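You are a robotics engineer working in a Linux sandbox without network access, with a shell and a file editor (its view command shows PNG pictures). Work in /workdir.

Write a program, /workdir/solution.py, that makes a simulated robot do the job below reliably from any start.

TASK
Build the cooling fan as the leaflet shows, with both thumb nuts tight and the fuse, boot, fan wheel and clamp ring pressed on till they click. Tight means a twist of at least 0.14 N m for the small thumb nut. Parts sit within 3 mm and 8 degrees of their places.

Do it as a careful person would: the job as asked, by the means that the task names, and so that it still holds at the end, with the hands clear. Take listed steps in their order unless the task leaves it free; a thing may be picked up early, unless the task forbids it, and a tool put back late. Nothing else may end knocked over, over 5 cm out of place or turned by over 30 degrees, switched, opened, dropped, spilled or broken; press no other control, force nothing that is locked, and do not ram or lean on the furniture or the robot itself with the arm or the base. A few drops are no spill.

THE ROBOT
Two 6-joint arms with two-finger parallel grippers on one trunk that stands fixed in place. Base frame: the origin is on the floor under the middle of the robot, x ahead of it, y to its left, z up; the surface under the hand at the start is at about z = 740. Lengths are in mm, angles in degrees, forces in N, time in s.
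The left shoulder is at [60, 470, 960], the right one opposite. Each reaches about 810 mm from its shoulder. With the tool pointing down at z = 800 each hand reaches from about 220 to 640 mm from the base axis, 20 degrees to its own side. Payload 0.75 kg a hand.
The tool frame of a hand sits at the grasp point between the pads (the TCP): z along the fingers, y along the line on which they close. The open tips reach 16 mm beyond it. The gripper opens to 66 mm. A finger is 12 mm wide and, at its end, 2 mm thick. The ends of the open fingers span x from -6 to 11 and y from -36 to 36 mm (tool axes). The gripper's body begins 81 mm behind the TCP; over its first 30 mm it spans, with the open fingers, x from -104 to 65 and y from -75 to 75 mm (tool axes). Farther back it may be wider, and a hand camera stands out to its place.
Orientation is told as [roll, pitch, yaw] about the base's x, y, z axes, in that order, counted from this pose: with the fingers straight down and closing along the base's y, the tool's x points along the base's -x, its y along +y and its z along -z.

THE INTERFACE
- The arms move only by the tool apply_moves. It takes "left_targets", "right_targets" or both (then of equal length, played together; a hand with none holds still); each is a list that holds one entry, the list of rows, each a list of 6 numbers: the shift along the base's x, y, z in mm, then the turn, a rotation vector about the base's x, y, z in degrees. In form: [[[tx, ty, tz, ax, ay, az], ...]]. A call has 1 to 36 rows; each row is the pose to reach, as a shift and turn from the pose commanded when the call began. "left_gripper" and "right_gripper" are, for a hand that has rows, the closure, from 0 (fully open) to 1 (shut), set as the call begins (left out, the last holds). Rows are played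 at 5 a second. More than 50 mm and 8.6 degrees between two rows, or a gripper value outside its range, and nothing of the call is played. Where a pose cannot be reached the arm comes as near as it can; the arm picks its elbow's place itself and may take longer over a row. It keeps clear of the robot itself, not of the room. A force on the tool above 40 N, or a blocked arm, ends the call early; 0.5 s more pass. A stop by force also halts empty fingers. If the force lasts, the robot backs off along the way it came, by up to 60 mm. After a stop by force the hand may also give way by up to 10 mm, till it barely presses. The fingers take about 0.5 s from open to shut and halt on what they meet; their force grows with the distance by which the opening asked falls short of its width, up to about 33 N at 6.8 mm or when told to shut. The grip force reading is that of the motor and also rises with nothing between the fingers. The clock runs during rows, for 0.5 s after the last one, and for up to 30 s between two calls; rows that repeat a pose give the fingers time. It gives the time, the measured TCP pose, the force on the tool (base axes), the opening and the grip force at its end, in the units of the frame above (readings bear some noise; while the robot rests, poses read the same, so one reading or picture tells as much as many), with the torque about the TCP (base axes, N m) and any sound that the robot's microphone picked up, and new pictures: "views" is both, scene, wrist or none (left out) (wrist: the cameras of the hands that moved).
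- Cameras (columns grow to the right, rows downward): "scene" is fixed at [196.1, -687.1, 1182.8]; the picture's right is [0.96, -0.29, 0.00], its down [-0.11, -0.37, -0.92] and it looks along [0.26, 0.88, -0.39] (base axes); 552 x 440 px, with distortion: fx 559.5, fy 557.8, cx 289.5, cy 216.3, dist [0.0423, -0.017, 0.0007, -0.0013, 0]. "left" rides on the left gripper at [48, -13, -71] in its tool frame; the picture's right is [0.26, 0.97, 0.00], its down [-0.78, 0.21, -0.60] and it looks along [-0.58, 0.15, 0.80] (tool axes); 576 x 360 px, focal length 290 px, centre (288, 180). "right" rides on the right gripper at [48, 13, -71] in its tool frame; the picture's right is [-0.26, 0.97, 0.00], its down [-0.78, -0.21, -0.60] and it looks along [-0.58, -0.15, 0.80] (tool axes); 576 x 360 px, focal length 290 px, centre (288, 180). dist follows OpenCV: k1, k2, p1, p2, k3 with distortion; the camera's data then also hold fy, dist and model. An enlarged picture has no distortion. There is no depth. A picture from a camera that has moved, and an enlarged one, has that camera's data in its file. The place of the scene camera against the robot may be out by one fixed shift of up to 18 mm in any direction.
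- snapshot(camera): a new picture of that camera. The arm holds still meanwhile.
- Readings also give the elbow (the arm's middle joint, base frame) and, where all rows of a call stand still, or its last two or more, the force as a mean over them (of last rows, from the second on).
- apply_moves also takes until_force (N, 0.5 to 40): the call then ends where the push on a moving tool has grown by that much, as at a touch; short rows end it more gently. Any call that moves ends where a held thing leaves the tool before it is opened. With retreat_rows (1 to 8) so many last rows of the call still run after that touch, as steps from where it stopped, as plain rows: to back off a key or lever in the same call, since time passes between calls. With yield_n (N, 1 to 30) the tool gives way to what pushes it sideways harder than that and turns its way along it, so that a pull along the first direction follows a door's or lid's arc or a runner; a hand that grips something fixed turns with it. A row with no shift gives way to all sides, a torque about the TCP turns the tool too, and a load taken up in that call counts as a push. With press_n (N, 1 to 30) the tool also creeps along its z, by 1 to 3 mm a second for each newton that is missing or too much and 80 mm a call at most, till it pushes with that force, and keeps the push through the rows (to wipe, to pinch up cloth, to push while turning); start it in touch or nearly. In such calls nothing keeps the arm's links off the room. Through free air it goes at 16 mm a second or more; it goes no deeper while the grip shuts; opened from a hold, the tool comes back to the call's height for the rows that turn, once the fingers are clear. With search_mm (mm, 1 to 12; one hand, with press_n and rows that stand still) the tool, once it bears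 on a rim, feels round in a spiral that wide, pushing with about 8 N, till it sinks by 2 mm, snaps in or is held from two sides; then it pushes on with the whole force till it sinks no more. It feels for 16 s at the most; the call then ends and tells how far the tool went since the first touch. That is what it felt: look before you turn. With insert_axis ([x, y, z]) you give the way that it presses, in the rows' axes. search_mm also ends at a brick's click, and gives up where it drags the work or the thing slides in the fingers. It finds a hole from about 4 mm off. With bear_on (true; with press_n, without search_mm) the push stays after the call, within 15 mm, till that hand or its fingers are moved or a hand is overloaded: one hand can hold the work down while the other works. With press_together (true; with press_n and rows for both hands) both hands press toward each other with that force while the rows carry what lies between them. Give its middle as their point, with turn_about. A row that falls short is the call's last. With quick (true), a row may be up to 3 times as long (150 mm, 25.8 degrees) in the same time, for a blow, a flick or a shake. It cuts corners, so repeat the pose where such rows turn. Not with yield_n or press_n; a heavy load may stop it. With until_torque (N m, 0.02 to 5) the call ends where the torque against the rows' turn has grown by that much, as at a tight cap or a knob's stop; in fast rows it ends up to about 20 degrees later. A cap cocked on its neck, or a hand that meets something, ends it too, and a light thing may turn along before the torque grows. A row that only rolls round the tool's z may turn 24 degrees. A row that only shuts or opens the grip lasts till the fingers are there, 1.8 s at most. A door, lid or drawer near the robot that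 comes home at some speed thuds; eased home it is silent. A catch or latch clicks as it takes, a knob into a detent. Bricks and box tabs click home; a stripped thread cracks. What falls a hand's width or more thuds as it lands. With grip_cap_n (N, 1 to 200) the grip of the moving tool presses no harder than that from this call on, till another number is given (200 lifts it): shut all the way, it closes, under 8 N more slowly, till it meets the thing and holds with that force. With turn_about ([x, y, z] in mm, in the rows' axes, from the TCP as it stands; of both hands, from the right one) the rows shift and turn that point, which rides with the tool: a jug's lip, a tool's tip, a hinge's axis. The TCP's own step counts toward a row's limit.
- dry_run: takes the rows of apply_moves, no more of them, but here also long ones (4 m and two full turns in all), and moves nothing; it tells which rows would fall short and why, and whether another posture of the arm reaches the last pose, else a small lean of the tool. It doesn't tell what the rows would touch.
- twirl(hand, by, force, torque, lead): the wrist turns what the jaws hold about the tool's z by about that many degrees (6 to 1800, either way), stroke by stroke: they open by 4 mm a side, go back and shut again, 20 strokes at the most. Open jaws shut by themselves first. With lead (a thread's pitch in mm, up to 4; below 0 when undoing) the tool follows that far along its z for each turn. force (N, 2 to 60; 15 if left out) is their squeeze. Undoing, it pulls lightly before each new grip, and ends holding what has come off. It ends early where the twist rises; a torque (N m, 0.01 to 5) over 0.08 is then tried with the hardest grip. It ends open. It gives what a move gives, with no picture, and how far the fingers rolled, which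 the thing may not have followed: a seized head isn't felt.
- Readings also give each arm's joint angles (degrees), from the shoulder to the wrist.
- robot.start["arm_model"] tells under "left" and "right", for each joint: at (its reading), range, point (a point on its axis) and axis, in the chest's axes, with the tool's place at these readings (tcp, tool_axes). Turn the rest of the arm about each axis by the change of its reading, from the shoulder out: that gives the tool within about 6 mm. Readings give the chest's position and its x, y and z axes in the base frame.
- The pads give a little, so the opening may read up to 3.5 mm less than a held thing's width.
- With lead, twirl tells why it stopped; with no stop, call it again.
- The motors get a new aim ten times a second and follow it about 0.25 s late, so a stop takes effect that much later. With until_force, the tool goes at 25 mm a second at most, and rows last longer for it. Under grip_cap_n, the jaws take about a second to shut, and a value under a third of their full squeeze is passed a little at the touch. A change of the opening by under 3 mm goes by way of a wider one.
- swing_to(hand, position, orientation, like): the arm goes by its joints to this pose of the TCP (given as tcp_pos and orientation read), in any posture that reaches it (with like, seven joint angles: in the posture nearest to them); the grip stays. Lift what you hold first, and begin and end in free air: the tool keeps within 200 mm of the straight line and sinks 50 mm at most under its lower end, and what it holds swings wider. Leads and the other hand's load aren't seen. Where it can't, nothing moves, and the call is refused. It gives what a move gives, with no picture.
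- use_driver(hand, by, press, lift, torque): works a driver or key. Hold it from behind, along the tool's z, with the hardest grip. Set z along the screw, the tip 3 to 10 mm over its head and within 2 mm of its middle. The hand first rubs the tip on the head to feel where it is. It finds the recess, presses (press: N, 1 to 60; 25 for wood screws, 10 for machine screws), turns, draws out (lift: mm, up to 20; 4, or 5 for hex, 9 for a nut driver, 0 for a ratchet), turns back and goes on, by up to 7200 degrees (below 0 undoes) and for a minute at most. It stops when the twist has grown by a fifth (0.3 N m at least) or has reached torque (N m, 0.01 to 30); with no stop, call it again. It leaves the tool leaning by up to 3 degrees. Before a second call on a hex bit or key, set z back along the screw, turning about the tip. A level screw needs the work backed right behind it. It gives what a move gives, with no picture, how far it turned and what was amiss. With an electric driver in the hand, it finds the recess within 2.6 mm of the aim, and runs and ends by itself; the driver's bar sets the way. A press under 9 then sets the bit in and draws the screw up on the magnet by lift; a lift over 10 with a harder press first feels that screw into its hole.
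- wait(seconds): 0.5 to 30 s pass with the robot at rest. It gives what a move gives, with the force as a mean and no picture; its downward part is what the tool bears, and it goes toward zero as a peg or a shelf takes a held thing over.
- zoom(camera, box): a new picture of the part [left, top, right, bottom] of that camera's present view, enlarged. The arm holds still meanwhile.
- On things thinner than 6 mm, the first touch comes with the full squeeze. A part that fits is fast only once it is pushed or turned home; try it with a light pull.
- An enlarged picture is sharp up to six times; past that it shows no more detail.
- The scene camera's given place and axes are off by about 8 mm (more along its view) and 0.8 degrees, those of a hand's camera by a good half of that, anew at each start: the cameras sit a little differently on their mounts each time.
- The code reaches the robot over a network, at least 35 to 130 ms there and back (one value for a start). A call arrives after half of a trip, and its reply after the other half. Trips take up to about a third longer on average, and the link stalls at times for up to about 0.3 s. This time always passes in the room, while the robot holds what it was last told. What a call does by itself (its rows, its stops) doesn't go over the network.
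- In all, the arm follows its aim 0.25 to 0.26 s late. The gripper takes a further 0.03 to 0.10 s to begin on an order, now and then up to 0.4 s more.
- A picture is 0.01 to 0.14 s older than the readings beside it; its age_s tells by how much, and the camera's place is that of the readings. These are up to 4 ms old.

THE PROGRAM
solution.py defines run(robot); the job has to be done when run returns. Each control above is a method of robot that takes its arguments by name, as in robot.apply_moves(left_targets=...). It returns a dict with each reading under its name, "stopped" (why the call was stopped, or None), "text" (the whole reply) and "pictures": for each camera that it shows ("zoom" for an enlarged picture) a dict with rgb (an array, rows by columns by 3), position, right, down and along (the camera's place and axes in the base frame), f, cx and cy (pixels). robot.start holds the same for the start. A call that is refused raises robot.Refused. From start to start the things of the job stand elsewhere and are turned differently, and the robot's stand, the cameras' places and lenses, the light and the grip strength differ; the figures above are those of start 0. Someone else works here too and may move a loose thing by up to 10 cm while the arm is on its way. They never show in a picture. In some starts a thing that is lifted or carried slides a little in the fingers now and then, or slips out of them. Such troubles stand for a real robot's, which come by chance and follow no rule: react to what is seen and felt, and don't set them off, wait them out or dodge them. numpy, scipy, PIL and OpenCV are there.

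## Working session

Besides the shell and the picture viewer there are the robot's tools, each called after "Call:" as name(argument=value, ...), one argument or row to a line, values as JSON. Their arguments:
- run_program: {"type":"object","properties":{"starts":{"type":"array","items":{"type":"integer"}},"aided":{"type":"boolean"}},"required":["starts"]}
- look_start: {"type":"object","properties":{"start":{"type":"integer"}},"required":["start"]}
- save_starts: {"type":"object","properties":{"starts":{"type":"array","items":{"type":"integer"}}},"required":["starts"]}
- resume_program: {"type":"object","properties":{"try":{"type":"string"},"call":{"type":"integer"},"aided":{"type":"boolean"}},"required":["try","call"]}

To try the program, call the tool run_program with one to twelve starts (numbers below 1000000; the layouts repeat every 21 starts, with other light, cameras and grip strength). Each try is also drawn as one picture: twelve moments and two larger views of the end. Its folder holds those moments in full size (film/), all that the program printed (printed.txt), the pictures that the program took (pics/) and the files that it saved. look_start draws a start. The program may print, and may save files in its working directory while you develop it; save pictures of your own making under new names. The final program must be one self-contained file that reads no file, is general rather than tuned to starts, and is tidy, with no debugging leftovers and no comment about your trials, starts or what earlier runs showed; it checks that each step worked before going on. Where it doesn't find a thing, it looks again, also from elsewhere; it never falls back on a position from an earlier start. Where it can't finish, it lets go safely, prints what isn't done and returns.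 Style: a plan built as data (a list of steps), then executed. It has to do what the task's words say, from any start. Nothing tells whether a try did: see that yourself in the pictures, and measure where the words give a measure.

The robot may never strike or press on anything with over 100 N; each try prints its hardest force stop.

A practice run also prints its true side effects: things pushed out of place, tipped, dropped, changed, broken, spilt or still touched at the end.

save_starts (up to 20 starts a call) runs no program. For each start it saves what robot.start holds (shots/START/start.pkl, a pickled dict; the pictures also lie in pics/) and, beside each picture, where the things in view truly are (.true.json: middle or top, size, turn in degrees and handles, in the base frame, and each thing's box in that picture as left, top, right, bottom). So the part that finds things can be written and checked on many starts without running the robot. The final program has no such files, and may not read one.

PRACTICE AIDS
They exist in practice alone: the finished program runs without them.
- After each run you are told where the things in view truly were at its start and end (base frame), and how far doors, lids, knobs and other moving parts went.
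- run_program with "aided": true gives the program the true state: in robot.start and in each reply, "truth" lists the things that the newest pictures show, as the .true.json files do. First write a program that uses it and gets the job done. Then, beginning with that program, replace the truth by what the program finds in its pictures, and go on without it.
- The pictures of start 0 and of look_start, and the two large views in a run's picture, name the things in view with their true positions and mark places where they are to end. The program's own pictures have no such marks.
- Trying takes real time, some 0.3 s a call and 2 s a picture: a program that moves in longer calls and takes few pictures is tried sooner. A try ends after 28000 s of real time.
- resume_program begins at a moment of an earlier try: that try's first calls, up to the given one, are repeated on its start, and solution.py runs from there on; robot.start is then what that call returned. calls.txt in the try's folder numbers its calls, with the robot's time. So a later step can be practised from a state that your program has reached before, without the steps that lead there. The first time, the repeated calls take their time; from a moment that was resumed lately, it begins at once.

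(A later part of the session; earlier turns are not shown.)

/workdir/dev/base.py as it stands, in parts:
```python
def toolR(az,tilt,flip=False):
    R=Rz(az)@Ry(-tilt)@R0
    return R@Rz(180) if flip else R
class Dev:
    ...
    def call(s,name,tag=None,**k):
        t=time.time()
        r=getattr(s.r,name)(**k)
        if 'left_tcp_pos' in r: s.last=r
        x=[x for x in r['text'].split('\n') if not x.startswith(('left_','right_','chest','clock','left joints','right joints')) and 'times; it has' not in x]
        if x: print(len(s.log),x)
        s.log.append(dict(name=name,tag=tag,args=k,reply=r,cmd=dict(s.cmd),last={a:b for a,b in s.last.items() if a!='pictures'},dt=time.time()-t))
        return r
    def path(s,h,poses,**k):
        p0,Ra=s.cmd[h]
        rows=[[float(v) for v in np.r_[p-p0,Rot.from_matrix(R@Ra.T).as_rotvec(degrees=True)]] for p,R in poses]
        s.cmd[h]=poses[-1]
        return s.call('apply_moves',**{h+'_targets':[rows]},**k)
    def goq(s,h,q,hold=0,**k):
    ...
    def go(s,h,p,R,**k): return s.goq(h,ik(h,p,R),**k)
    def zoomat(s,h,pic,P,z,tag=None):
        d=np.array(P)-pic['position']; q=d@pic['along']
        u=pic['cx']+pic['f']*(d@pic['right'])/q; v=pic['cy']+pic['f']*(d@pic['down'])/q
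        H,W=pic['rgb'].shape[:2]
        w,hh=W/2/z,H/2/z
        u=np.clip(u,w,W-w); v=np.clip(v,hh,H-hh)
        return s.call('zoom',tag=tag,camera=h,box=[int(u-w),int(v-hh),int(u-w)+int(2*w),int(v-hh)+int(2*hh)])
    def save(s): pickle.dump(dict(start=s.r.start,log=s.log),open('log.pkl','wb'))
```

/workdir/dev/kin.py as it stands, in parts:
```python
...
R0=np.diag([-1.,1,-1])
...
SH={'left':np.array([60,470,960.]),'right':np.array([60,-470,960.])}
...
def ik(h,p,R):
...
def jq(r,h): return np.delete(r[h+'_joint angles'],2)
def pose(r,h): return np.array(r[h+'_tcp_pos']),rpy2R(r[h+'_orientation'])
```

```bash
cd /workdir; python3 - <<'E'
import sys; sys.path.insert(0,'/workdir/dev')
from kin import *
np.set_printoptions(precision=2,suppress=True,linewidth=200,sign=' ',floatmode='fixed')
D=pickle.load(open('/workdir/runs/006_start2/log.pkl','rb'));L=D['log'][1:]
h='right'; p0,Ra=pose(D['start'],h); print(p0,D['start']['right_orientation'])
def cm(l):
    p,R=l['cmd'][h]; return p,R@Ra.T@R0
q0=ik(h,*cm(L[0]))
for i,l in enumerate(L[:54]):
    r=l['reply']; qc=ik(h,*cm(l)); q=jq(r,h)
    print(l['tag'][:4],(qc-q0)[:1],'q',q-q0,'err',q-qc,r['right_tcp_pos'],r['right_wrist_force'],r['left_tcp_pos'])
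E
```

```text
[ 398.80 -226.00  992.40] [-0.6, 0.7, 0.2]
arri [ 0.00] q [-0.21 -0.22  0.50  0.18  1.31 -0.17] err [-0.21 -0.22  0.50  0.18  1.31 -0.17] [547.1, -34.8, 896.0] [-6.9, -5.7, 0.6] [328.5, 399.8, 982.7]
wait [ 0.00] q [-0.21  0.08  0.20  0.18  1.31 -0.17] err [-0.21  0.08  0.20  0.18  1.31 -0.17] [547.9, -34.1, 895.8] [-6.9, -5.9, -0.2] [328.4, 399.9, 982.7]
wait [ 0.00] q [-0.21  0.08  0.10  0.18  1.21 -0.17] err [-0.21  0.08  0.10  0.18  1.21 -0.17] [548.0, -33.9, 896.0] [-6.3, -5.2, 0.6] [328.3, 399.9, 982.6]
wait [ 0.00] q [-0.21  0.08  0.00  0.18  1.21 -0.17] err [-0.21  0.08  0.00  0.18  1.21 -0.17] [548.4, -33.4, 896.0] [-4.9, -5.7, 1.6] [328.1, 399.9, 982.5]
wait [ 0.00] q [-0.11  0.28 -0.10  0.18  1.21 -0.17] err [-0.11  0.28 -0.10  0.18  1.21 -0.17] [548.4, -33.0, 895.3] [-1.3, -1.1, 1.5] [327.5, 399.9, 982.3]
stai [ 0.12] q [-0.01  0.28 -0.10  0.18  1.11 -0.07] err [-0.14  0.16  0.09 -0.11  0.82 -0.38] [547.8, -32.4, 895.6] [-0.8, -1.5, 1.0] [327.5, 399.9, 982.4]
stai [ 0.25] q [-0.01  0.38 -0.40  0.78  1.81 -0.07] err [-0.26  0.15 -0.02  0.20  1.23 -0.70] [546.3, -31.6, 895.0] [-7.6, -6.8, 0.5] [327.5, 399.9, 982.4]
stai [ 0.37] q [ 0.09  0.38 -0.40  0.98  1.81 -0.07] err [-0.28  0.04  0.17  0.11  0.94 -1.01] [544.9, -29.9, 895.0] [-5.7, -6.2, 1.0] [327.4, 399.9, 982.4]
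stai [ 0.49] q [ 0.29  0.48 -0.50  1.18  1.81  0.73] err [-0.21  0.02  0.26  0.03  0.65 -0.52] [543.4, -28.1, 894.5] [-4.5, -4.4, 1.3] [327.4, 399.9, 982.4]
stai [ 0.61] q [ 0.39  0.88 -1.20  1.38  2.51  0.83] err [-0.23  0.31 -0.26 -0.06  1.05 -0.73] [542.7, -26.9, 893.3] [-6.7, -5.7, 0.2] [327.4, 399.9, 982.4]
stai [ 0.74] q [ 0.59  0.88 -1.20  1.58  2.81  1.53] err [-0.15  0.19 -0.07 -0.15  1.06 -0.34] [540.7, -25.3, 892.8] [-7.6, -5.8, -0.6] [327.4, 399.9, 982.4]
stai [ 0.86] q [ 0.59  1.08 -1.40  2.18  3.01  1.63] err [-0.27  0.28 -0.08  0.16  0.97 -0.55] [539.6, -24.1, 892.2] [-6.7, -6.1, 0.2] [327.4, 399.9, 982.4]
stai [ 0.98] q [ 0.69  1.08 -1.60  2.48  3.51  1.63] err [-0.30  0.16 -0.09  0.17  1.18 -0.86] [537.2, -23.4, 891.8] [-7.5, -7.0, -0.3] [327.4, 400.0, 982.4]
stai [ 1.10] q [ 0.89  1.18 -1.60  2.48  3.61  2.43] err [-0.22  0.15  0.09 -0.12  0.99 -0.37] [535.6, -21.5, 891.1] [-6.9, -6.1, 0.2] [327.4, 400.0, 982.5]
stai [ 1.23] q [ 0.99  1.18 -1.60  3.08  3.61  2.63] err [-0.24  0.04  0.28  0.19  0.70 -0.48] [534.2, -20.2, 890.5] [-5.7, -5.2, 0.1] [327.4, 400.0, 982.5]
stai [ 1.35] q [ 1.09  1.48 -2.20  3.18  4.31  2.83] err [-0.26  0.22 -0.13 -0.00  1.10 -0.59] [532.9, -18.5, 889.8] [-7.2, -6.6, 0.3] [327.4, 400.0, 982.5]
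stai [ 1.47] q [ 1.19  1.48 -2.20  3.58  4.31  3.03] err [-0.29  0.11  0.06  0.11  0.81 -0.70] [531.3, -16.9, 890.0] [-6.0, -5.9, -0.2] [327.4, 400.0, 982.5]
stai [ 1.35] q [ 1.29  1.58 -2.40  3.48  4.51  3.23] err [-0.06  0.32 -0.33  0.30  1.30 -0.19] [530.4, -16.6, 889.6] [-7.2, -6.5, -0.9] [327.4, 400.0, 982.5]
stai [ 1.23] q [ 1.29  1.58 -2.40  3.08  4.51  2.83] err [ 0.06  0.44 -0.52  0.19  1.60 -0.28] [531.6, -17.1, 890.0] [-3.5, -2.8, 0.9] [327.3, 400.0, 982.5]
stai [ 1.10] q [ 1.19  1.58 -2.40  2.98  4.11  2.63] err [ 0.08  0.55 -0.71  0.38  1.49 -0.17] [533.4, -17.2, 890.7] [-0.3, 0.6, 1.1] [327.3, 400.0, 982.5]
stai [ 0.98] q [ 1.19  1.58 -2.40  2.08  3.91  2.63] err [ 0.20  0.66 -0.89 -0.23  1.58  0.14] [535.2, -18.5, 891.0] [3.6, 2.8, 0.6] [327.3, 400.0, 982.6]
stai [ 0.86] q [ 0.99  1.58 -2.10  1.98  3.31  2.33] err [ 0.13  0.78 -0.78 -0.04  1.27  0.15] [537.2, -20.0, 889.8] [1.1, 0.4, -0.5] [327.3, 400.0, 982.6]
stai [ 0.74] q [ 0.79  1.58 -2.10  1.98  3.31  1.33] err [ 0.05  0.89 -0.97  0.25  1.56 -0.54] [538.8, -21.7, 889.6] [-2.5, -1.6, -0.8] [327.3, 400.0, 982.6]
stai [ 0.61] q [ 0.59  1.58 -1.90  1.98  2.81  1.03] err [-0.03  1.01 -0.96  0.54  1.35 -0.53] [540.4, -22.6, 888.9] [4.0, 3.6, 1.7] [327.3, 400.0, 982.6]
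stai [ 0.49] q [ 0.59  1.58 -1.60  1.18  2.61  0.93] err [ 0.09  1.12 -0.84  0.03  1.45 -0.32] [541.5, -24.2, 887.8] [1.1, -0.5, -1.2] [327.3, 400.0, 982.6]
stai [ 0.37] q [ 0.59  1.58 -1.40  0.88  2.21  0.73] err [ 0.22  1.24 -0.83  0.01  1.34 -0.21] [542.7, -25.4, 886.9] [5.6, 5.1, 0.3] [327.3, 400.0, 982.6]
stai [ 0.25] q [ 0.49  1.58 -1.20  0.48  2.01  0.73] err [ 0.24  1.35 -0.82 -0.10  1.43  0.10] [543.4, -26.2, 886.3] [5.8, 5.4, 0.6] [327.3, 400.0, 982.7]
stai [ 0.12] q [ 0.29  1.58 -1.20  0.48  1.91 -0.27] err [ 0.16  1.46 -1.01  0.19  1.62 -0.58] [545.4, -28.4, 886.2] [3.7, 3.2, -1.1] [327.3, 400.0, 982.7]
stai [ 0.00] q [ 0.09  1.58 -0.70  0.48  1.21 -0.57] err [ 0.09  1.58 -0.70  0.48  1.21 -0.57] [546.9, -30.1, 884.5] [7.0, 6.9, 0.1] [327.3, 400.0, 982.7]
stai [-0.12] q [-0.01  1.58 -0.70  0.28  1.01 -0.67] err [ 0.11  1.69 -0.88  0.57  1.30 -0.36] [548.8, -31.7, 884.8] [7.2, 7.4, -1.2] [327.3, 400.0, 982.7]
stai [-0.25] q [-0.11  1.48 -0.40 -0.72  0.71 -0.67] err [ 0.13  1.71 -0.77 -0.14  1.29 -0.05] [550.2, -33.1, 884.2] [7.8, 7.5, -1.6] [327.3, 400.0, 982.7]
stai [-0.37] q [-0.11  1.48 -0.30 -0.72  0.61 -0.77] err [ 0.25  1.82 -0.86  0.14  1.49  0.16] [550.5, -33.8, 883.5] [8.0, 6.0, -0.7] [327.3, 400.0, 982.7]
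stai [-0.49] q [-0.31  1.48 -0.20 -0.72  0.21 -1.57] err [ 0.18  1.94 -0.95  0.43  1.38 -0.32] [552.5, -35.1, 883.9] [7.5, 7.5, -0.5] [327.3, 400.0, 982.7]
stai [-0.61] q [-0.41  1.48  0.20 -1.22 -0.09 -1.77] err [ 0.20  2.05 -0.74  0.22  1.37 -0.21] [553.9, -37.2, 882.4] [9.5, 8.8, -1.4] [327.3, 400.0, 982.8]
stai [-0.74] q [-0.61  1.38  0.20 -1.22 -0.09 -2.47] err [ 0.12  2.07 -0.92  0.51  1.66 -0.60] [555.0, -38.6, 882.4] [6.0, 6.7, -2.5] [327.3, 400.0, 982.8]
stai [-0.86] q [-0.71  1.28  0.60 -1.32 -0.89 -2.57] err [ 0.14  2.08 -0.71  0.69  1.15 -0.38] [556.3, -39.7, 882.5] [9.1, 9.0, -1.4] [327.3, 400.0, 982.8]
stai [-0.98] q [-0.81  1.18  0.70 -1.92 -0.89 -2.57] err [ 0.17  2.10 -0.80  0.38  1.44 -0.07] [557.7, -41.2, 883.9] [9.1, 8.4, -1.7] [327.3, 400.0, 982.8]
stai [-1.10] q [-1.01  0.88  1.20 -2.02 -1.49 -3.47] err [ 0.09  1.91 -0.49  0.57  1.13 -0.65] [559.3, -42.9, 884.2] [9.7, 8.4, -1.6] [327.3, 400.0, 982.8]
stai [-1.23] q [-1.01  0.88  1.30 -2.52 -1.59 -3.47] err [ 0.21  2.03 -0.58  0.35  1.32 -0.34] [560.0, -43.9, 884.7] [6.5, 6.1, -2.0] [327.3, 400.0, 982.8]
stai [-1.35] q [-1.11  0.78  1.30 -2.92 -1.59 -3.57] err [ 0.23  2.04 -0.76  0.24  1.61 -0.12] [561.5, -45.6, 885.0] [2.3, 2.2, -3.6] [327.3, 400.0, 982.8]
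stai [-1.47] q [-1.51  0.68  1.40 -2.62 -2.09 -4.67] err [-0.04  2.06 -0.85  0.82  1.41 -0.91] [564.4, -47.3, 886.2] [8.6, 8.2, -2.3] [327.3, 399.9, 982.9]
stai [-1.35] q [-1.51  0.68  1.70 -2.62 -2.29 -4.27] err [-0.17  1.94 -0.36  0.54  0.91 -0.82] [563.9, -47.7, 885.7] [6.1, 4.6, -1.5] [327.3, 399.9, 982.9]
stai [-1.23] q [-1.51  0.58  1.70 -2.62 -1.69 -4.27] err [-0.29  1.73 -0.18  0.25  1.22 -1.14] [562.6, -48.8, 884.7] [0.6, 1.0, -3.2] [327.3, 399.9, 982.9]
stai [-1.10] q [-1.21  0.58  1.50 -2.42 -1.39 -3.27] err [-0.11  1.61 -0.19  0.17  1.23 -0.45] [560.8, -47.0, 885.4] [-0.7, -0.9, -2.6] [327.3, 399.9, 982.9]
stai [-0.98] q [-1.21  0.58  1.40 -2.12 -1.29 -3.27] err [-0.23  1.50 -0.10  0.18  1.04 -0.77] [560.3, -45.9, 885.9] [1.2, 0.8, -2.5] [327.3, 399.9, 982.9]
stai [-0.86] q [-1.21  0.58  1.20 -1.32 -1.09 -3.27] err [-0.36  1.38 -0.11  0.69  0.95 -1.08] [558.9, -44.1, 886.8] [-2.6, -1.7, -1.4] [327.3, 399.9, 982.9]
stai [-0.74] q [-0.91  0.58  0.90 -1.32 -0.69 -2.87] err [-0.18  1.27 -0.22  0.41  1.06 -1.00] [557.3, -41.9, 888.3] [-1.7, -2.0, -2.1] [327.3, 399.9, 982.9]
stai [-0.61] q [-0.81  0.58  0.80 -1.32 -0.19 -2.07] err [-0.20  1.15 -0.14  0.12  1.27 -0.51] [556.3, -41.5, 888.5] [-4.1, -3.5, -1.1] [327.3, 399.9, 982.9]
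stai [-0.49] q [-0.71  0.58  0.60 -0.92  0.11 -1.97] err [-0.22  1.04 -0.15  0.23  1.28 -0.72] [554.7, -40.1, 889.6] [-4.2, -3.5, -1.1] [327.3, 399.9, 982.9]
stai [-0.37] q [-0.71  0.58  0.50 -0.52  0.11 -1.97] err [-0.35  0.92 -0.06  0.34  0.99 -1.04] [553.9, -39.0, 889.9] [-0.7, -0.9, -1.3] [327.3, 399.9, 983.0]
stai [-0.25] q [-0.41  0.58  0.50 -0.52  0.11 -0.87] err [-0.17  0.81  0.13  0.06  0.69 -0.25] [551.7, -36.5, 889.9] [-2.6, -2.2, -0.9] [327.3, 399.9, 983.0]
stai [-0.12] q [-0.31  0.58  0.30 -0.52  0.61 -0.77] err [-0.19  0.69  0.12 -0.23  0.90 -0.46] [550.6, -35.9, 890.5] [-4.9, -4.6, -1.2] [327.3, 399.9, 983.0]
stai [ 0.00] q [-0.31  0.58  0.20  0.38  0.71 -0.67] err [-0.31  0.58  0.20  0.38  0.71 -0.67] [549.1, -34.4, 890.5] [-5.4, -4.6, -1.7] [327.3, 399.9, 983.0]
rand [ 0.16] q [-0.11  0.58 -1.70  0.48  0.21  0.33] err [-0.27  0.74 -0.44  0.14  1.85 -0.73] [554.2, -26.3, 904.8] [-5.8, -5.3, 0.4] [327.3, 399.9, 983.0]
```

```bash
cd /workdir
cat dev/kin.py dev/base.py - > solution.py <<'E'
CAM={'left':(np.array([48,-13,-71.]),Rot.from_euler('ZXZ',[-104.8,36.63,180],degrees=True).as_matrix()),'right':(np.array([48,13,-71.]),Rot.from_euler('ZXZ',[-75.2,36.63,180],degrees=True).as_matrix())}
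def okq(q): return q is not None and q[1]<67 and 24<q[2]<165 and abs(q[3])<170 and 8<q[4]<120 and abs(q[5])<170
def run(robot):
    D=Dev(robot); t0=time.time()
    T=robot.start['truth']
    full=any(t['centre'][:2]==[341,375] for t in T)
    park={'left':[300,470,1020],'right':[300,-470,1020]}
    for h in park:
        D.cmd[h]=(D.cmd[h][0],R0); D.go(h,park[h],R0)
    for h in park:
        seen=set()
        for t in T:
            c=np.array(t['centre']); n=t['name']
            if (c[1]>0)!=(h=='left') or n in('fan job board','fan leaflet') or n in seen: continue
            if not full and t['tilt']<40 and n not in('motor stator','fan wheel'): continue
            seen.add(n)
            az0=np.degrees(np.arctan2(c[1]-SH[h][1],c[0]-60)); s=max(t['size'])
            views=[(0,-32),(70,0),(60,28),(0,28),(-60,28),(-70,0)]
            if n=='fan bracket': views=[(0,-10),(0,10),(40,25),(0,35),(-40,25),(-70,15)]
            first=True
            for da,tilt in views:
                R=toolR(az0+da,tilt); d=(150 if s<50 else 200 if s<110 else 240)+(40 if tilt>20 else 0)
                p=c-R@(CAM[h][0]+CAM[h][1]@np.array([0,-.3,1])*d)
                p[2]=max(p[2],860 if s>81 else 835)
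                q=ik(h,p,R)
                if not okq(q): continue
                if first:
                    qq=ik(h,*D.cmd[h]); qq[1]-=8; D.goq(h,qq); qq=q.copy(); qq[1]-=8; D.goq(h,qq); first=False
                r=D.goq(h,q,views='wrist',hold=2,tag=n)
                D.zoomat(h,r['pictures'][h],c,4 if s<50 else 2,tag=n)
        qq=ik(h,*D.cmd[h]); qq[1]-=8; D.goq(h,qq)
        D.go(h,park[h],R0)
    if full:
        D.go('right',[330,-230,1000],toolR(105,53))
        for yaw in (0,-90,-180):
            D.go('left',[330,90,900],toolR(yaw,0),hold=2)
            D.call('snapshot',camera='right',tag='gripper')
    D.save()
    print(time.time()-t0)
E
```

```text
(no output)
```

Call:
run_program(
  starts=[0,1,9,11],
  aided=true,
)

```text
start 0: the program ran to its end; ended at 219 s after 153 calls; force stops 0; side effects: none; picture: runs/007_start0/film.png
truly, at the start (base frame, mm): rubber grommet middle [341.0, 375.0, 745.0], turned -12.0 degrees; rubber grommet middle [273.0, 372.0, 745.0], turned -56.0 degrees; silver bearing bracket middle [404.0, 267.0, 758.0], turned -134.0 degrees; motor stator middle [570.0, 418.0, 765.0], turned -119.0 degrees; motor rotor middle [619.0, 202.0, 793.0], turned 175.0 degrees; nylon collar middle [487.0, 434.0, 744.0], turned 128.0 degrees; gold bearing bracket middle [406.0, 97.0, 762.0], turned 75.0 degrees; small thumb nut middle [326.0, -149.0, 749.0], turned -47.0 degrees; small thumb nut middle [587.0, -55.0, 761.0], turned -121.0 degrees; red thermal fuse middle [404.0, -228.0, 748.0], turned -15.0 degrees; blue terminal boot middle [613.0, 32.0, 760.0], turned 100.0 degrees; fan wheel middle [511.0, -193.0, 761.0], turned -176.0 degrees; clamp ring middle [300.0, -5.0, 744.0], turned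 11.0 degrees; fan bracket middle [512.0, 110.0, 794.0], turned -90.0 degrees; fan job board middle [505.0, 110.0, 752.0], turned -90.0 degrees; fan leaflet middle [753.0, 138.0, 873.0], turned -90.0 degrees
truly, at the end (base frame, mm): rubber grommet middle [341.0, 375.0, 745.0], turned -12.0 degrees; rubber grommet middle [273.0, 372.0, 745.0], turned -56.0 degrees; silver bearing bracket middle [404.0, 267.0, 758.0], turned -134.0 degrees; motor stator middle [570.0, 418.0, 765.0], turned -119.0 degrees; motor rotor middle [619.0, 202.0, 793.0], turned 175.0 degrees; gold bearing bracket middle [406.0, 97.0, 762.0], turned 75.0 degrees; small thumb nut middle [326.0, -149.0, 749.0], turned -47.0 degrees; small thumb nut middle [587.0, -55.0, 761.0], turned -121.0 degrees; red thermal fuse middle [404.0, -228.0, 748.0], turned -15.0 degrees; blue terminal boot middle [613.0, 32.0, 760.0], turned 100.0 degrees; fan wheel middle [511.0, -193.0, 761.0], turned -176.0 degrees; clamp ring middle [300.0, -5.0, 744.0], turned 11.0 degrees; fan bracket middle [512.0, 110.0, 794.0], turned -90.0 degrees; fan job board middle [505.0, 110.0, 752.0], turned -90.0 degrees; fan leaflet middle [753.0, 138.0, 873.0], turned -90.0 degrees
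148 ['taken']
150 ['taken']
152 ['taken']
179.98987817764282

start 1: the program ran to its end; ended at 79 s after 56 calls; force stops 0; side effects: none; picture: runs/007_start1/film.png
truly, at the start (base frame, mm): rubber grommet middle [438.0, 182.0, 757.0], turned -22.0 degrees; rubber grommet middle [407.0, 30.0, 748.0], turned -89.0 degrees; silver bearing bracket middle [482.0, 105.0, 758.0], turned -74.0 degrees; motor stator middle [583.0, 131.0, 772.0], turned 104.0 degrees; motor rotor middle [353.0, -96.0, 755.0], turned -88.0 degrees; nylon collar middle [517.0, 276.0, 744.0], turned -165.0 degrees; gold bearing bracket middle [406.0, 103.0, 758.0], turned 24.0 degrees; small thumb nut middle [439.0, -229.0, 761.0], turned -57.0 degrees; small thumb nut middle [429.0, -271.0, 761.0], turned -95.0 degrees; red thermal fuse middle [364.0, -259.0, 748.0], turned 23.0 degrees; blue terminal boot middle [704.0, -256.0, 745.0], turned 95.0 degrees; fan wheel middle [480.0, -377.0, 760.0], turned -72.0 degrees; clamp ring middle [561.0, -176.0, 756.0], turned -49.0 degrees; fan bracket middle [562.0, -40.0, 794.0], turned -90.0 degrees; fan job board middle [555.0, -40.0, 752.0], turned -90.0 degrees
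truly, at the end (base frame, mm): rubber grommet middle [438.0, 182.0, 757.0], turned -22.0 degrees; rubber grommet middle [407.0, 30.0, 748.0], turned -89.0 degrees; silver bearing bracket middle [482.0, 105.0, 758.0], turned -74.0 degrees; motor stator middle [583.0, 131.0, 772.0], turned 104.0 degrees; motor rotor middle [353.0, -96.0, 755.0], turned -88.0 degrees; nylon collar middle [517.0, 276.0, 744.0], turned -165.0 degrees; gold bearing bracket middle [406.0, 103.0, 758.0], turned 24.0 degrees; small thumb nut middle [439.0, -229.0, 761.0], turned -57.0 degrees; small thumb nut middle [429.0, -271.0, 761.0], turned -95.0 degrees; red thermal fuse middle [364.0, -259.0, 748.0], turned 23.0 degrees; blue terminal boot middle [704.0, -256.0, 745.0], turned 95.0 degrees; fan wheel middle [480.0, -377.0, 760.0], turned -72.0 degrees; clamp ring middle [561.0, -176.0, 756.0], turned -49.0 degrees
66.76805567741394

start 9: the program ran to its end; ended at 63 s after 44 calls; force stops 0; side effects: none; picture: runs/007_start9/film.png
truly, at the start (base frame, mm): rubber grommet middle [482.0, 81.0, 757.0], turned 100.0 degrees; rubber grommet middle [672.0, 180.0, 757.0], turned -156.0 degrees; silver bearing bracket middle [529.0, 294.0, 746.0], turned -104.0 degrees; motor stator middle [371.0, 245.0, 758.0], turned -18.0 degrees; motor rotor middle [390.0, 150.0, 781.0], turned -38.0 degrees; nylon collar middle [555.0, 134.0, 756.0], turned -74.0 degrees; gold bearing bracket middle [394.0, -330.0, 749.0], turned -107.0 degrees; small thumb nut middle [458.0, -378.0, 749.0], turned -140.0 degrees; small thumb nut middle [515.0, -328.0, 751.0], turned 56.0 degrees; red thermal fuse middle [447.0, -328.0, 748.0], turned 2.0 degrees; blue terminal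 boot middle [416.0, -252.0, 760.0], turned 104.0 degrees; fan wheel middle [629.0, -311.0, 772.0], turned -115.0 degrees; clamp ring middle [449.0, 90.0, 756.0], turned 80.0 degrees; fan bracket middle [562.0, -40.0, 794.0], turned -90.0 degrees; fan job board middle [555.0, -40.0, 752.0], turned -90.0 degrees
truly, at the end (base frame, mm): rubber grommet middle [482.0, 81.0, 757.0], turned 100.0 degrees; rubber grommet middle [672.0, 180.0, 757.0], turned -156.0 degrees; silver bearing bracket middle [529.0, 294.0, 746.0], turned -104.0 degrees; motor stator middle [371.0, 245.0, 758.0], turned -18.0 degrees; motor rotor middle [390.0, 150.0, 781.0], turned -38.0 degrees; nylon collar middle [555.0, 134.0, 756.0], turned -74.0 degrees; gold bearing bracket middle [394.0, -330.0, 749.0], turned -107.0 degrees; small thumb nut middle [458.0, -378.0, 749.0], turned -140.0 degrees; small thumb nut middle [515.0, -328.0, 751.0], turned 56.0 degrees; red thermal fuse middle [447.0, -328.0, 748.0], turned 2.0 degrees; blue terminal boot middle [416.0, -252.0, 760.0], turned 104.0 degrees; fan wheel middle [629.0, -311.0, 772.0], turned -115.0 degrees; clamp ring middle [449.0, 90.0, 756.0], turned 80.0 degrees
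truly, parts that move: second window handle turns from 0 (shut) to 90 (open) degrees: 0 at the start, 0 to 0 on the way, 0 at the end
52.423396587371826

start 11: the program ran to its end; ended at 85 s after 56 calls; force stops 0; side effects: none; picture: runs/007_start11/film.png
truly, at the start (base frame, mm): rubber grommet middle [329.0, -99.0, 745.0], turned -116.0 degrees; rubber grommet middle [533.0, 208.0, 757.0], turned 72.0 degrees; silver bearing bracket middle [498.0, 317.0, 753.0], turned -85.0 degrees; motor stator middle [339.0, 230.0, 762.0], turned 86.0 degrees; motor rotor middle [479.0, -127.0, 793.0], turned -74.0 degrees; nylon collar middle [328.0, -8.0, 744.0], turned -99.0 degrees; gold bearing bracket middle [440.0, -274.0, 758.0], turned -55.0 degrees; small thumb nut middle [384.0, -321.0, 749.0], turned -162.0 degrees; small thumb nut middle [609.0, -47.0, 761.0], turned -72.0 degrees; red thermal fuse middle [398.0, -29.0, 760.0], turned -113.0 degrees; blue terminal boot middle [412.0, 55.0, 760.0], turned -76.0 degrees; fan wheel middle [570.0, -266.0, 772.0], turned 111.0 degrees; clamp ring middle [336.0, -46.0, 744.0], turned -133.0 degrees; fan bracket middle [512.0, 10.0, 794.0], turned -90.0 degrees; fan job board middle [505.0, 10.0, 752.0], turned -90.0 degrees
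truly, at the end (base frame, mm): rubber grommet middle [329.0, -99.0, 745.0], turned -116.0 degrees; rubber grommet middle [533.0, 208.0, 757.0], turned 72.0 degrees; silver bearing bracket middle [498.0, 317.0, 753.0], turned -85.0 degrees; motor stator middle [339.0, 230.0, 762.0], turned 86.0 degrees; motor rotor middle [479.0, -127.0, 793.0], turned -74.0 degrees; nylon collar middle [328.0, -8.0, 744.0], turned -99.0 degrees; gold bearing bracket middle [440.0, -274.0, 758.0], turned -55.0 degrees; small thumb nut middle [384.0, -321.0, 749.0], turned -162.0 degrees; red thermal fuse middle [398.0, -29.0, 760.0], turned -113.0 degrees; blue terminal boot middle [412.0, 55.0, 760.0], turned -76.0 degrees; fan wheel middle [570.0, -266.0, 772.0], turned 111.0 degrees; clamp ring middle [336.0, -46.0, 744.0], turned -133.0 degrees
70.31983852386475
```

```bash
cd /workdir; cat > dev/views.py <<'E'
import pickle,numpy as np,cv2
def grid(ims,cols,out,labels=None,scale=1):
    H=max(i.shape[0] for i in ims);W=max(i.shape[1] for i in ims)
    M=np.zeros((H*((len(ims)+cols-1)//cols),W*cols,3),np.uint8)
    for k,i in enumerate(ims):
        M[H*(k//cols):H*(k//cols)+i.shape[0],W*(k%cols):W*(k%cols)+i.shape[1]]=i if i.ndim==3 else i[...,None]
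    if scale!=1: M=cv2.resize(M,None,fx=scale,fy=scale,interpolation=cv2.INTER_AREA if scale<1 else cv2.INTER_CUBIC)
    if labels is not None:
        for k,l in enumerate(labels): cv2.putText(M,str(l),(int(scale*W*(k%cols))+2,int(scale*H*(k//cols))+12),0,0.42,(255,0,255),1,cv2.LINE_AA)
    cv2.imwrite(out,M[...,::-1])
def zooms(run,name):
    L=pickle.load(open(f'/workdir/runs/{run}/log.pkl','rb'))['log']
    return [(i,l['reply']['pictures']['zoom'],list(L[i-1]['reply']['pictures'].items())[0]) for i,l in enumerate(L) if l['name']=='zoom' and l['tag']==name]
E
python3 - <<'E'
import sys; sys.path.insert(0,'/workdir/dev')
from views import *
ims=[];lab=[]
for run,n,ks in [('007_start0','rubber grommet',[0,3]),('007_start1','rubber grommet',[2]),('007_start0','silver bearing bracket',[0,2,3]),('007_start0','gold bearing bracket',[0,3]),('007_start9','gold bearing bracket',[3]),('007_start0','nylon collar',[0,3]),('007_start9','gold bearing bracket',[0])]:
    Z=zooms(run,n)
    for k in ks:
        k=min(k,len(Z)-1); ims.append(Z[k][1]['rgb']); lab.append(f'{run} {Z[k][0]}')
grid(ims,3,'/tmp/a.png',lab)
E
```

```text
(no output)
```

View /tmp/a.png

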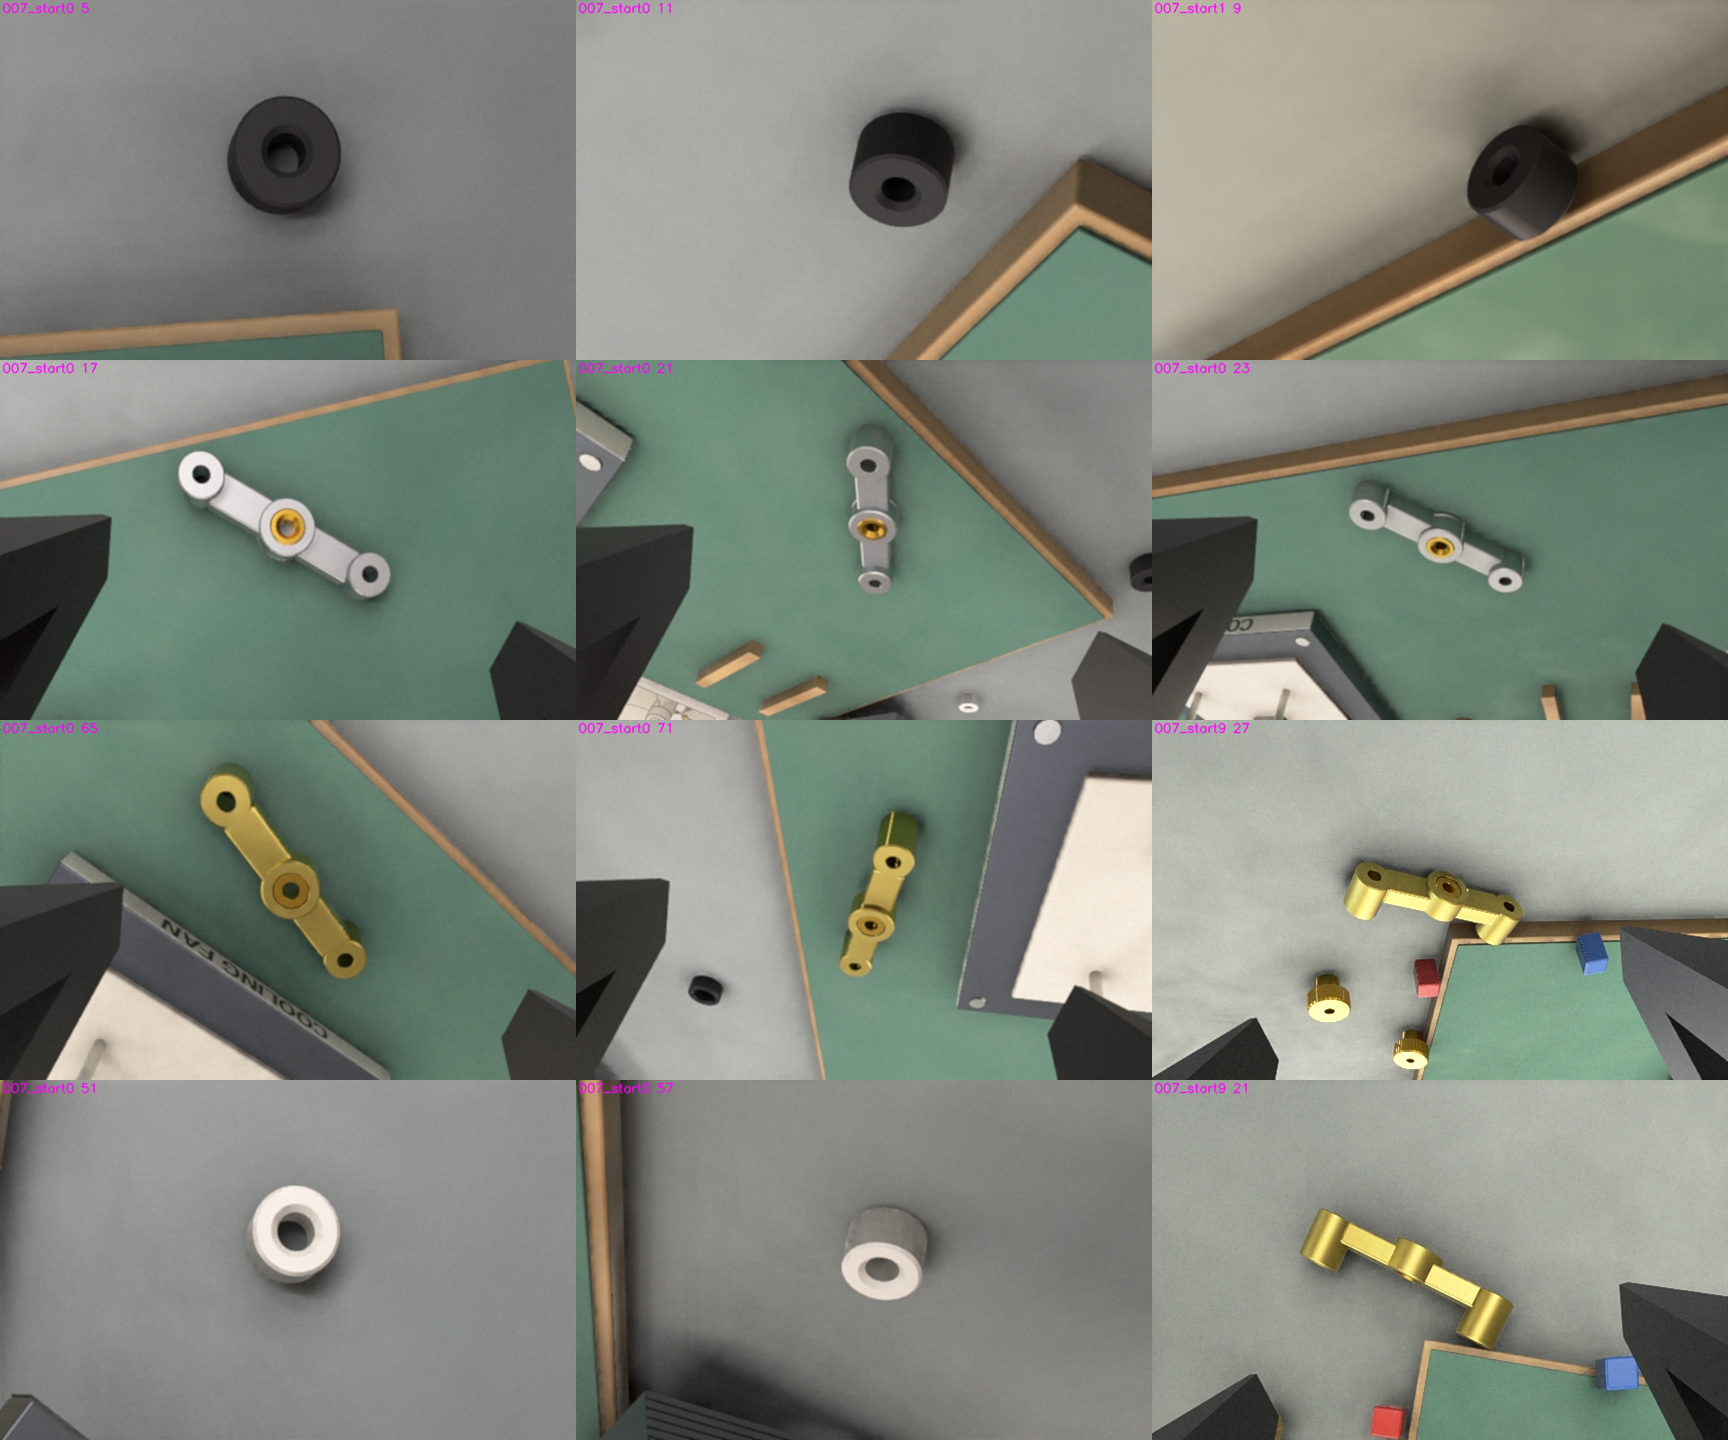

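```bash
cd /workdir; python3 - <<'E'
import sys; sys.path.insert(0,'/workdir/dev')
from views import *
def g(spec,out):
  ims=[];lab=[]
  for run,n,ks in spec:
    Z=zooms(run,n)
    for k in ks:
        k=min(k,len(Z)-1); ims.append(Z[k][1]['rgb'][20:320,110:480]); lab.append(f'{run} {Z[k][0]}')
  grid(ims,5,out,lab)
g([('007_start11','motor stator',[0,1,2,3,4]),('007_start9','motor stator',[0,2,3,4]),('007_start0','motor rotor',[0]),('007_start1','motor rotor',[0,2,3]),('007_start0','small thumb nut',[0,3]),('007_start11','small thumb nut',[0,3]),('007_start0','red thermal fuse',[3]),('007_start1','blue terminal boot',[0,1,2]),('007_start0','clamp ring',[1,2]),('007_start11','clamp ring',[0,3]),('007_start1','fan wheel',[0,1,2,3,4])],'/tmp/a.png')
L=pickle.load(open(f'/workdir/runs/007_start0/log.pkl','rb'))['log']
ims=[l['reply']['pictures']['right']['rgb'][::-1,::-1] for l in L if l['tag']=='gripper']+[z[1]['rgb'] for z in zooms('007_start0','fan bracket')][1:4]
grid(ims,3,'/tmp/b.png')
E
```

```text
(no output)
```

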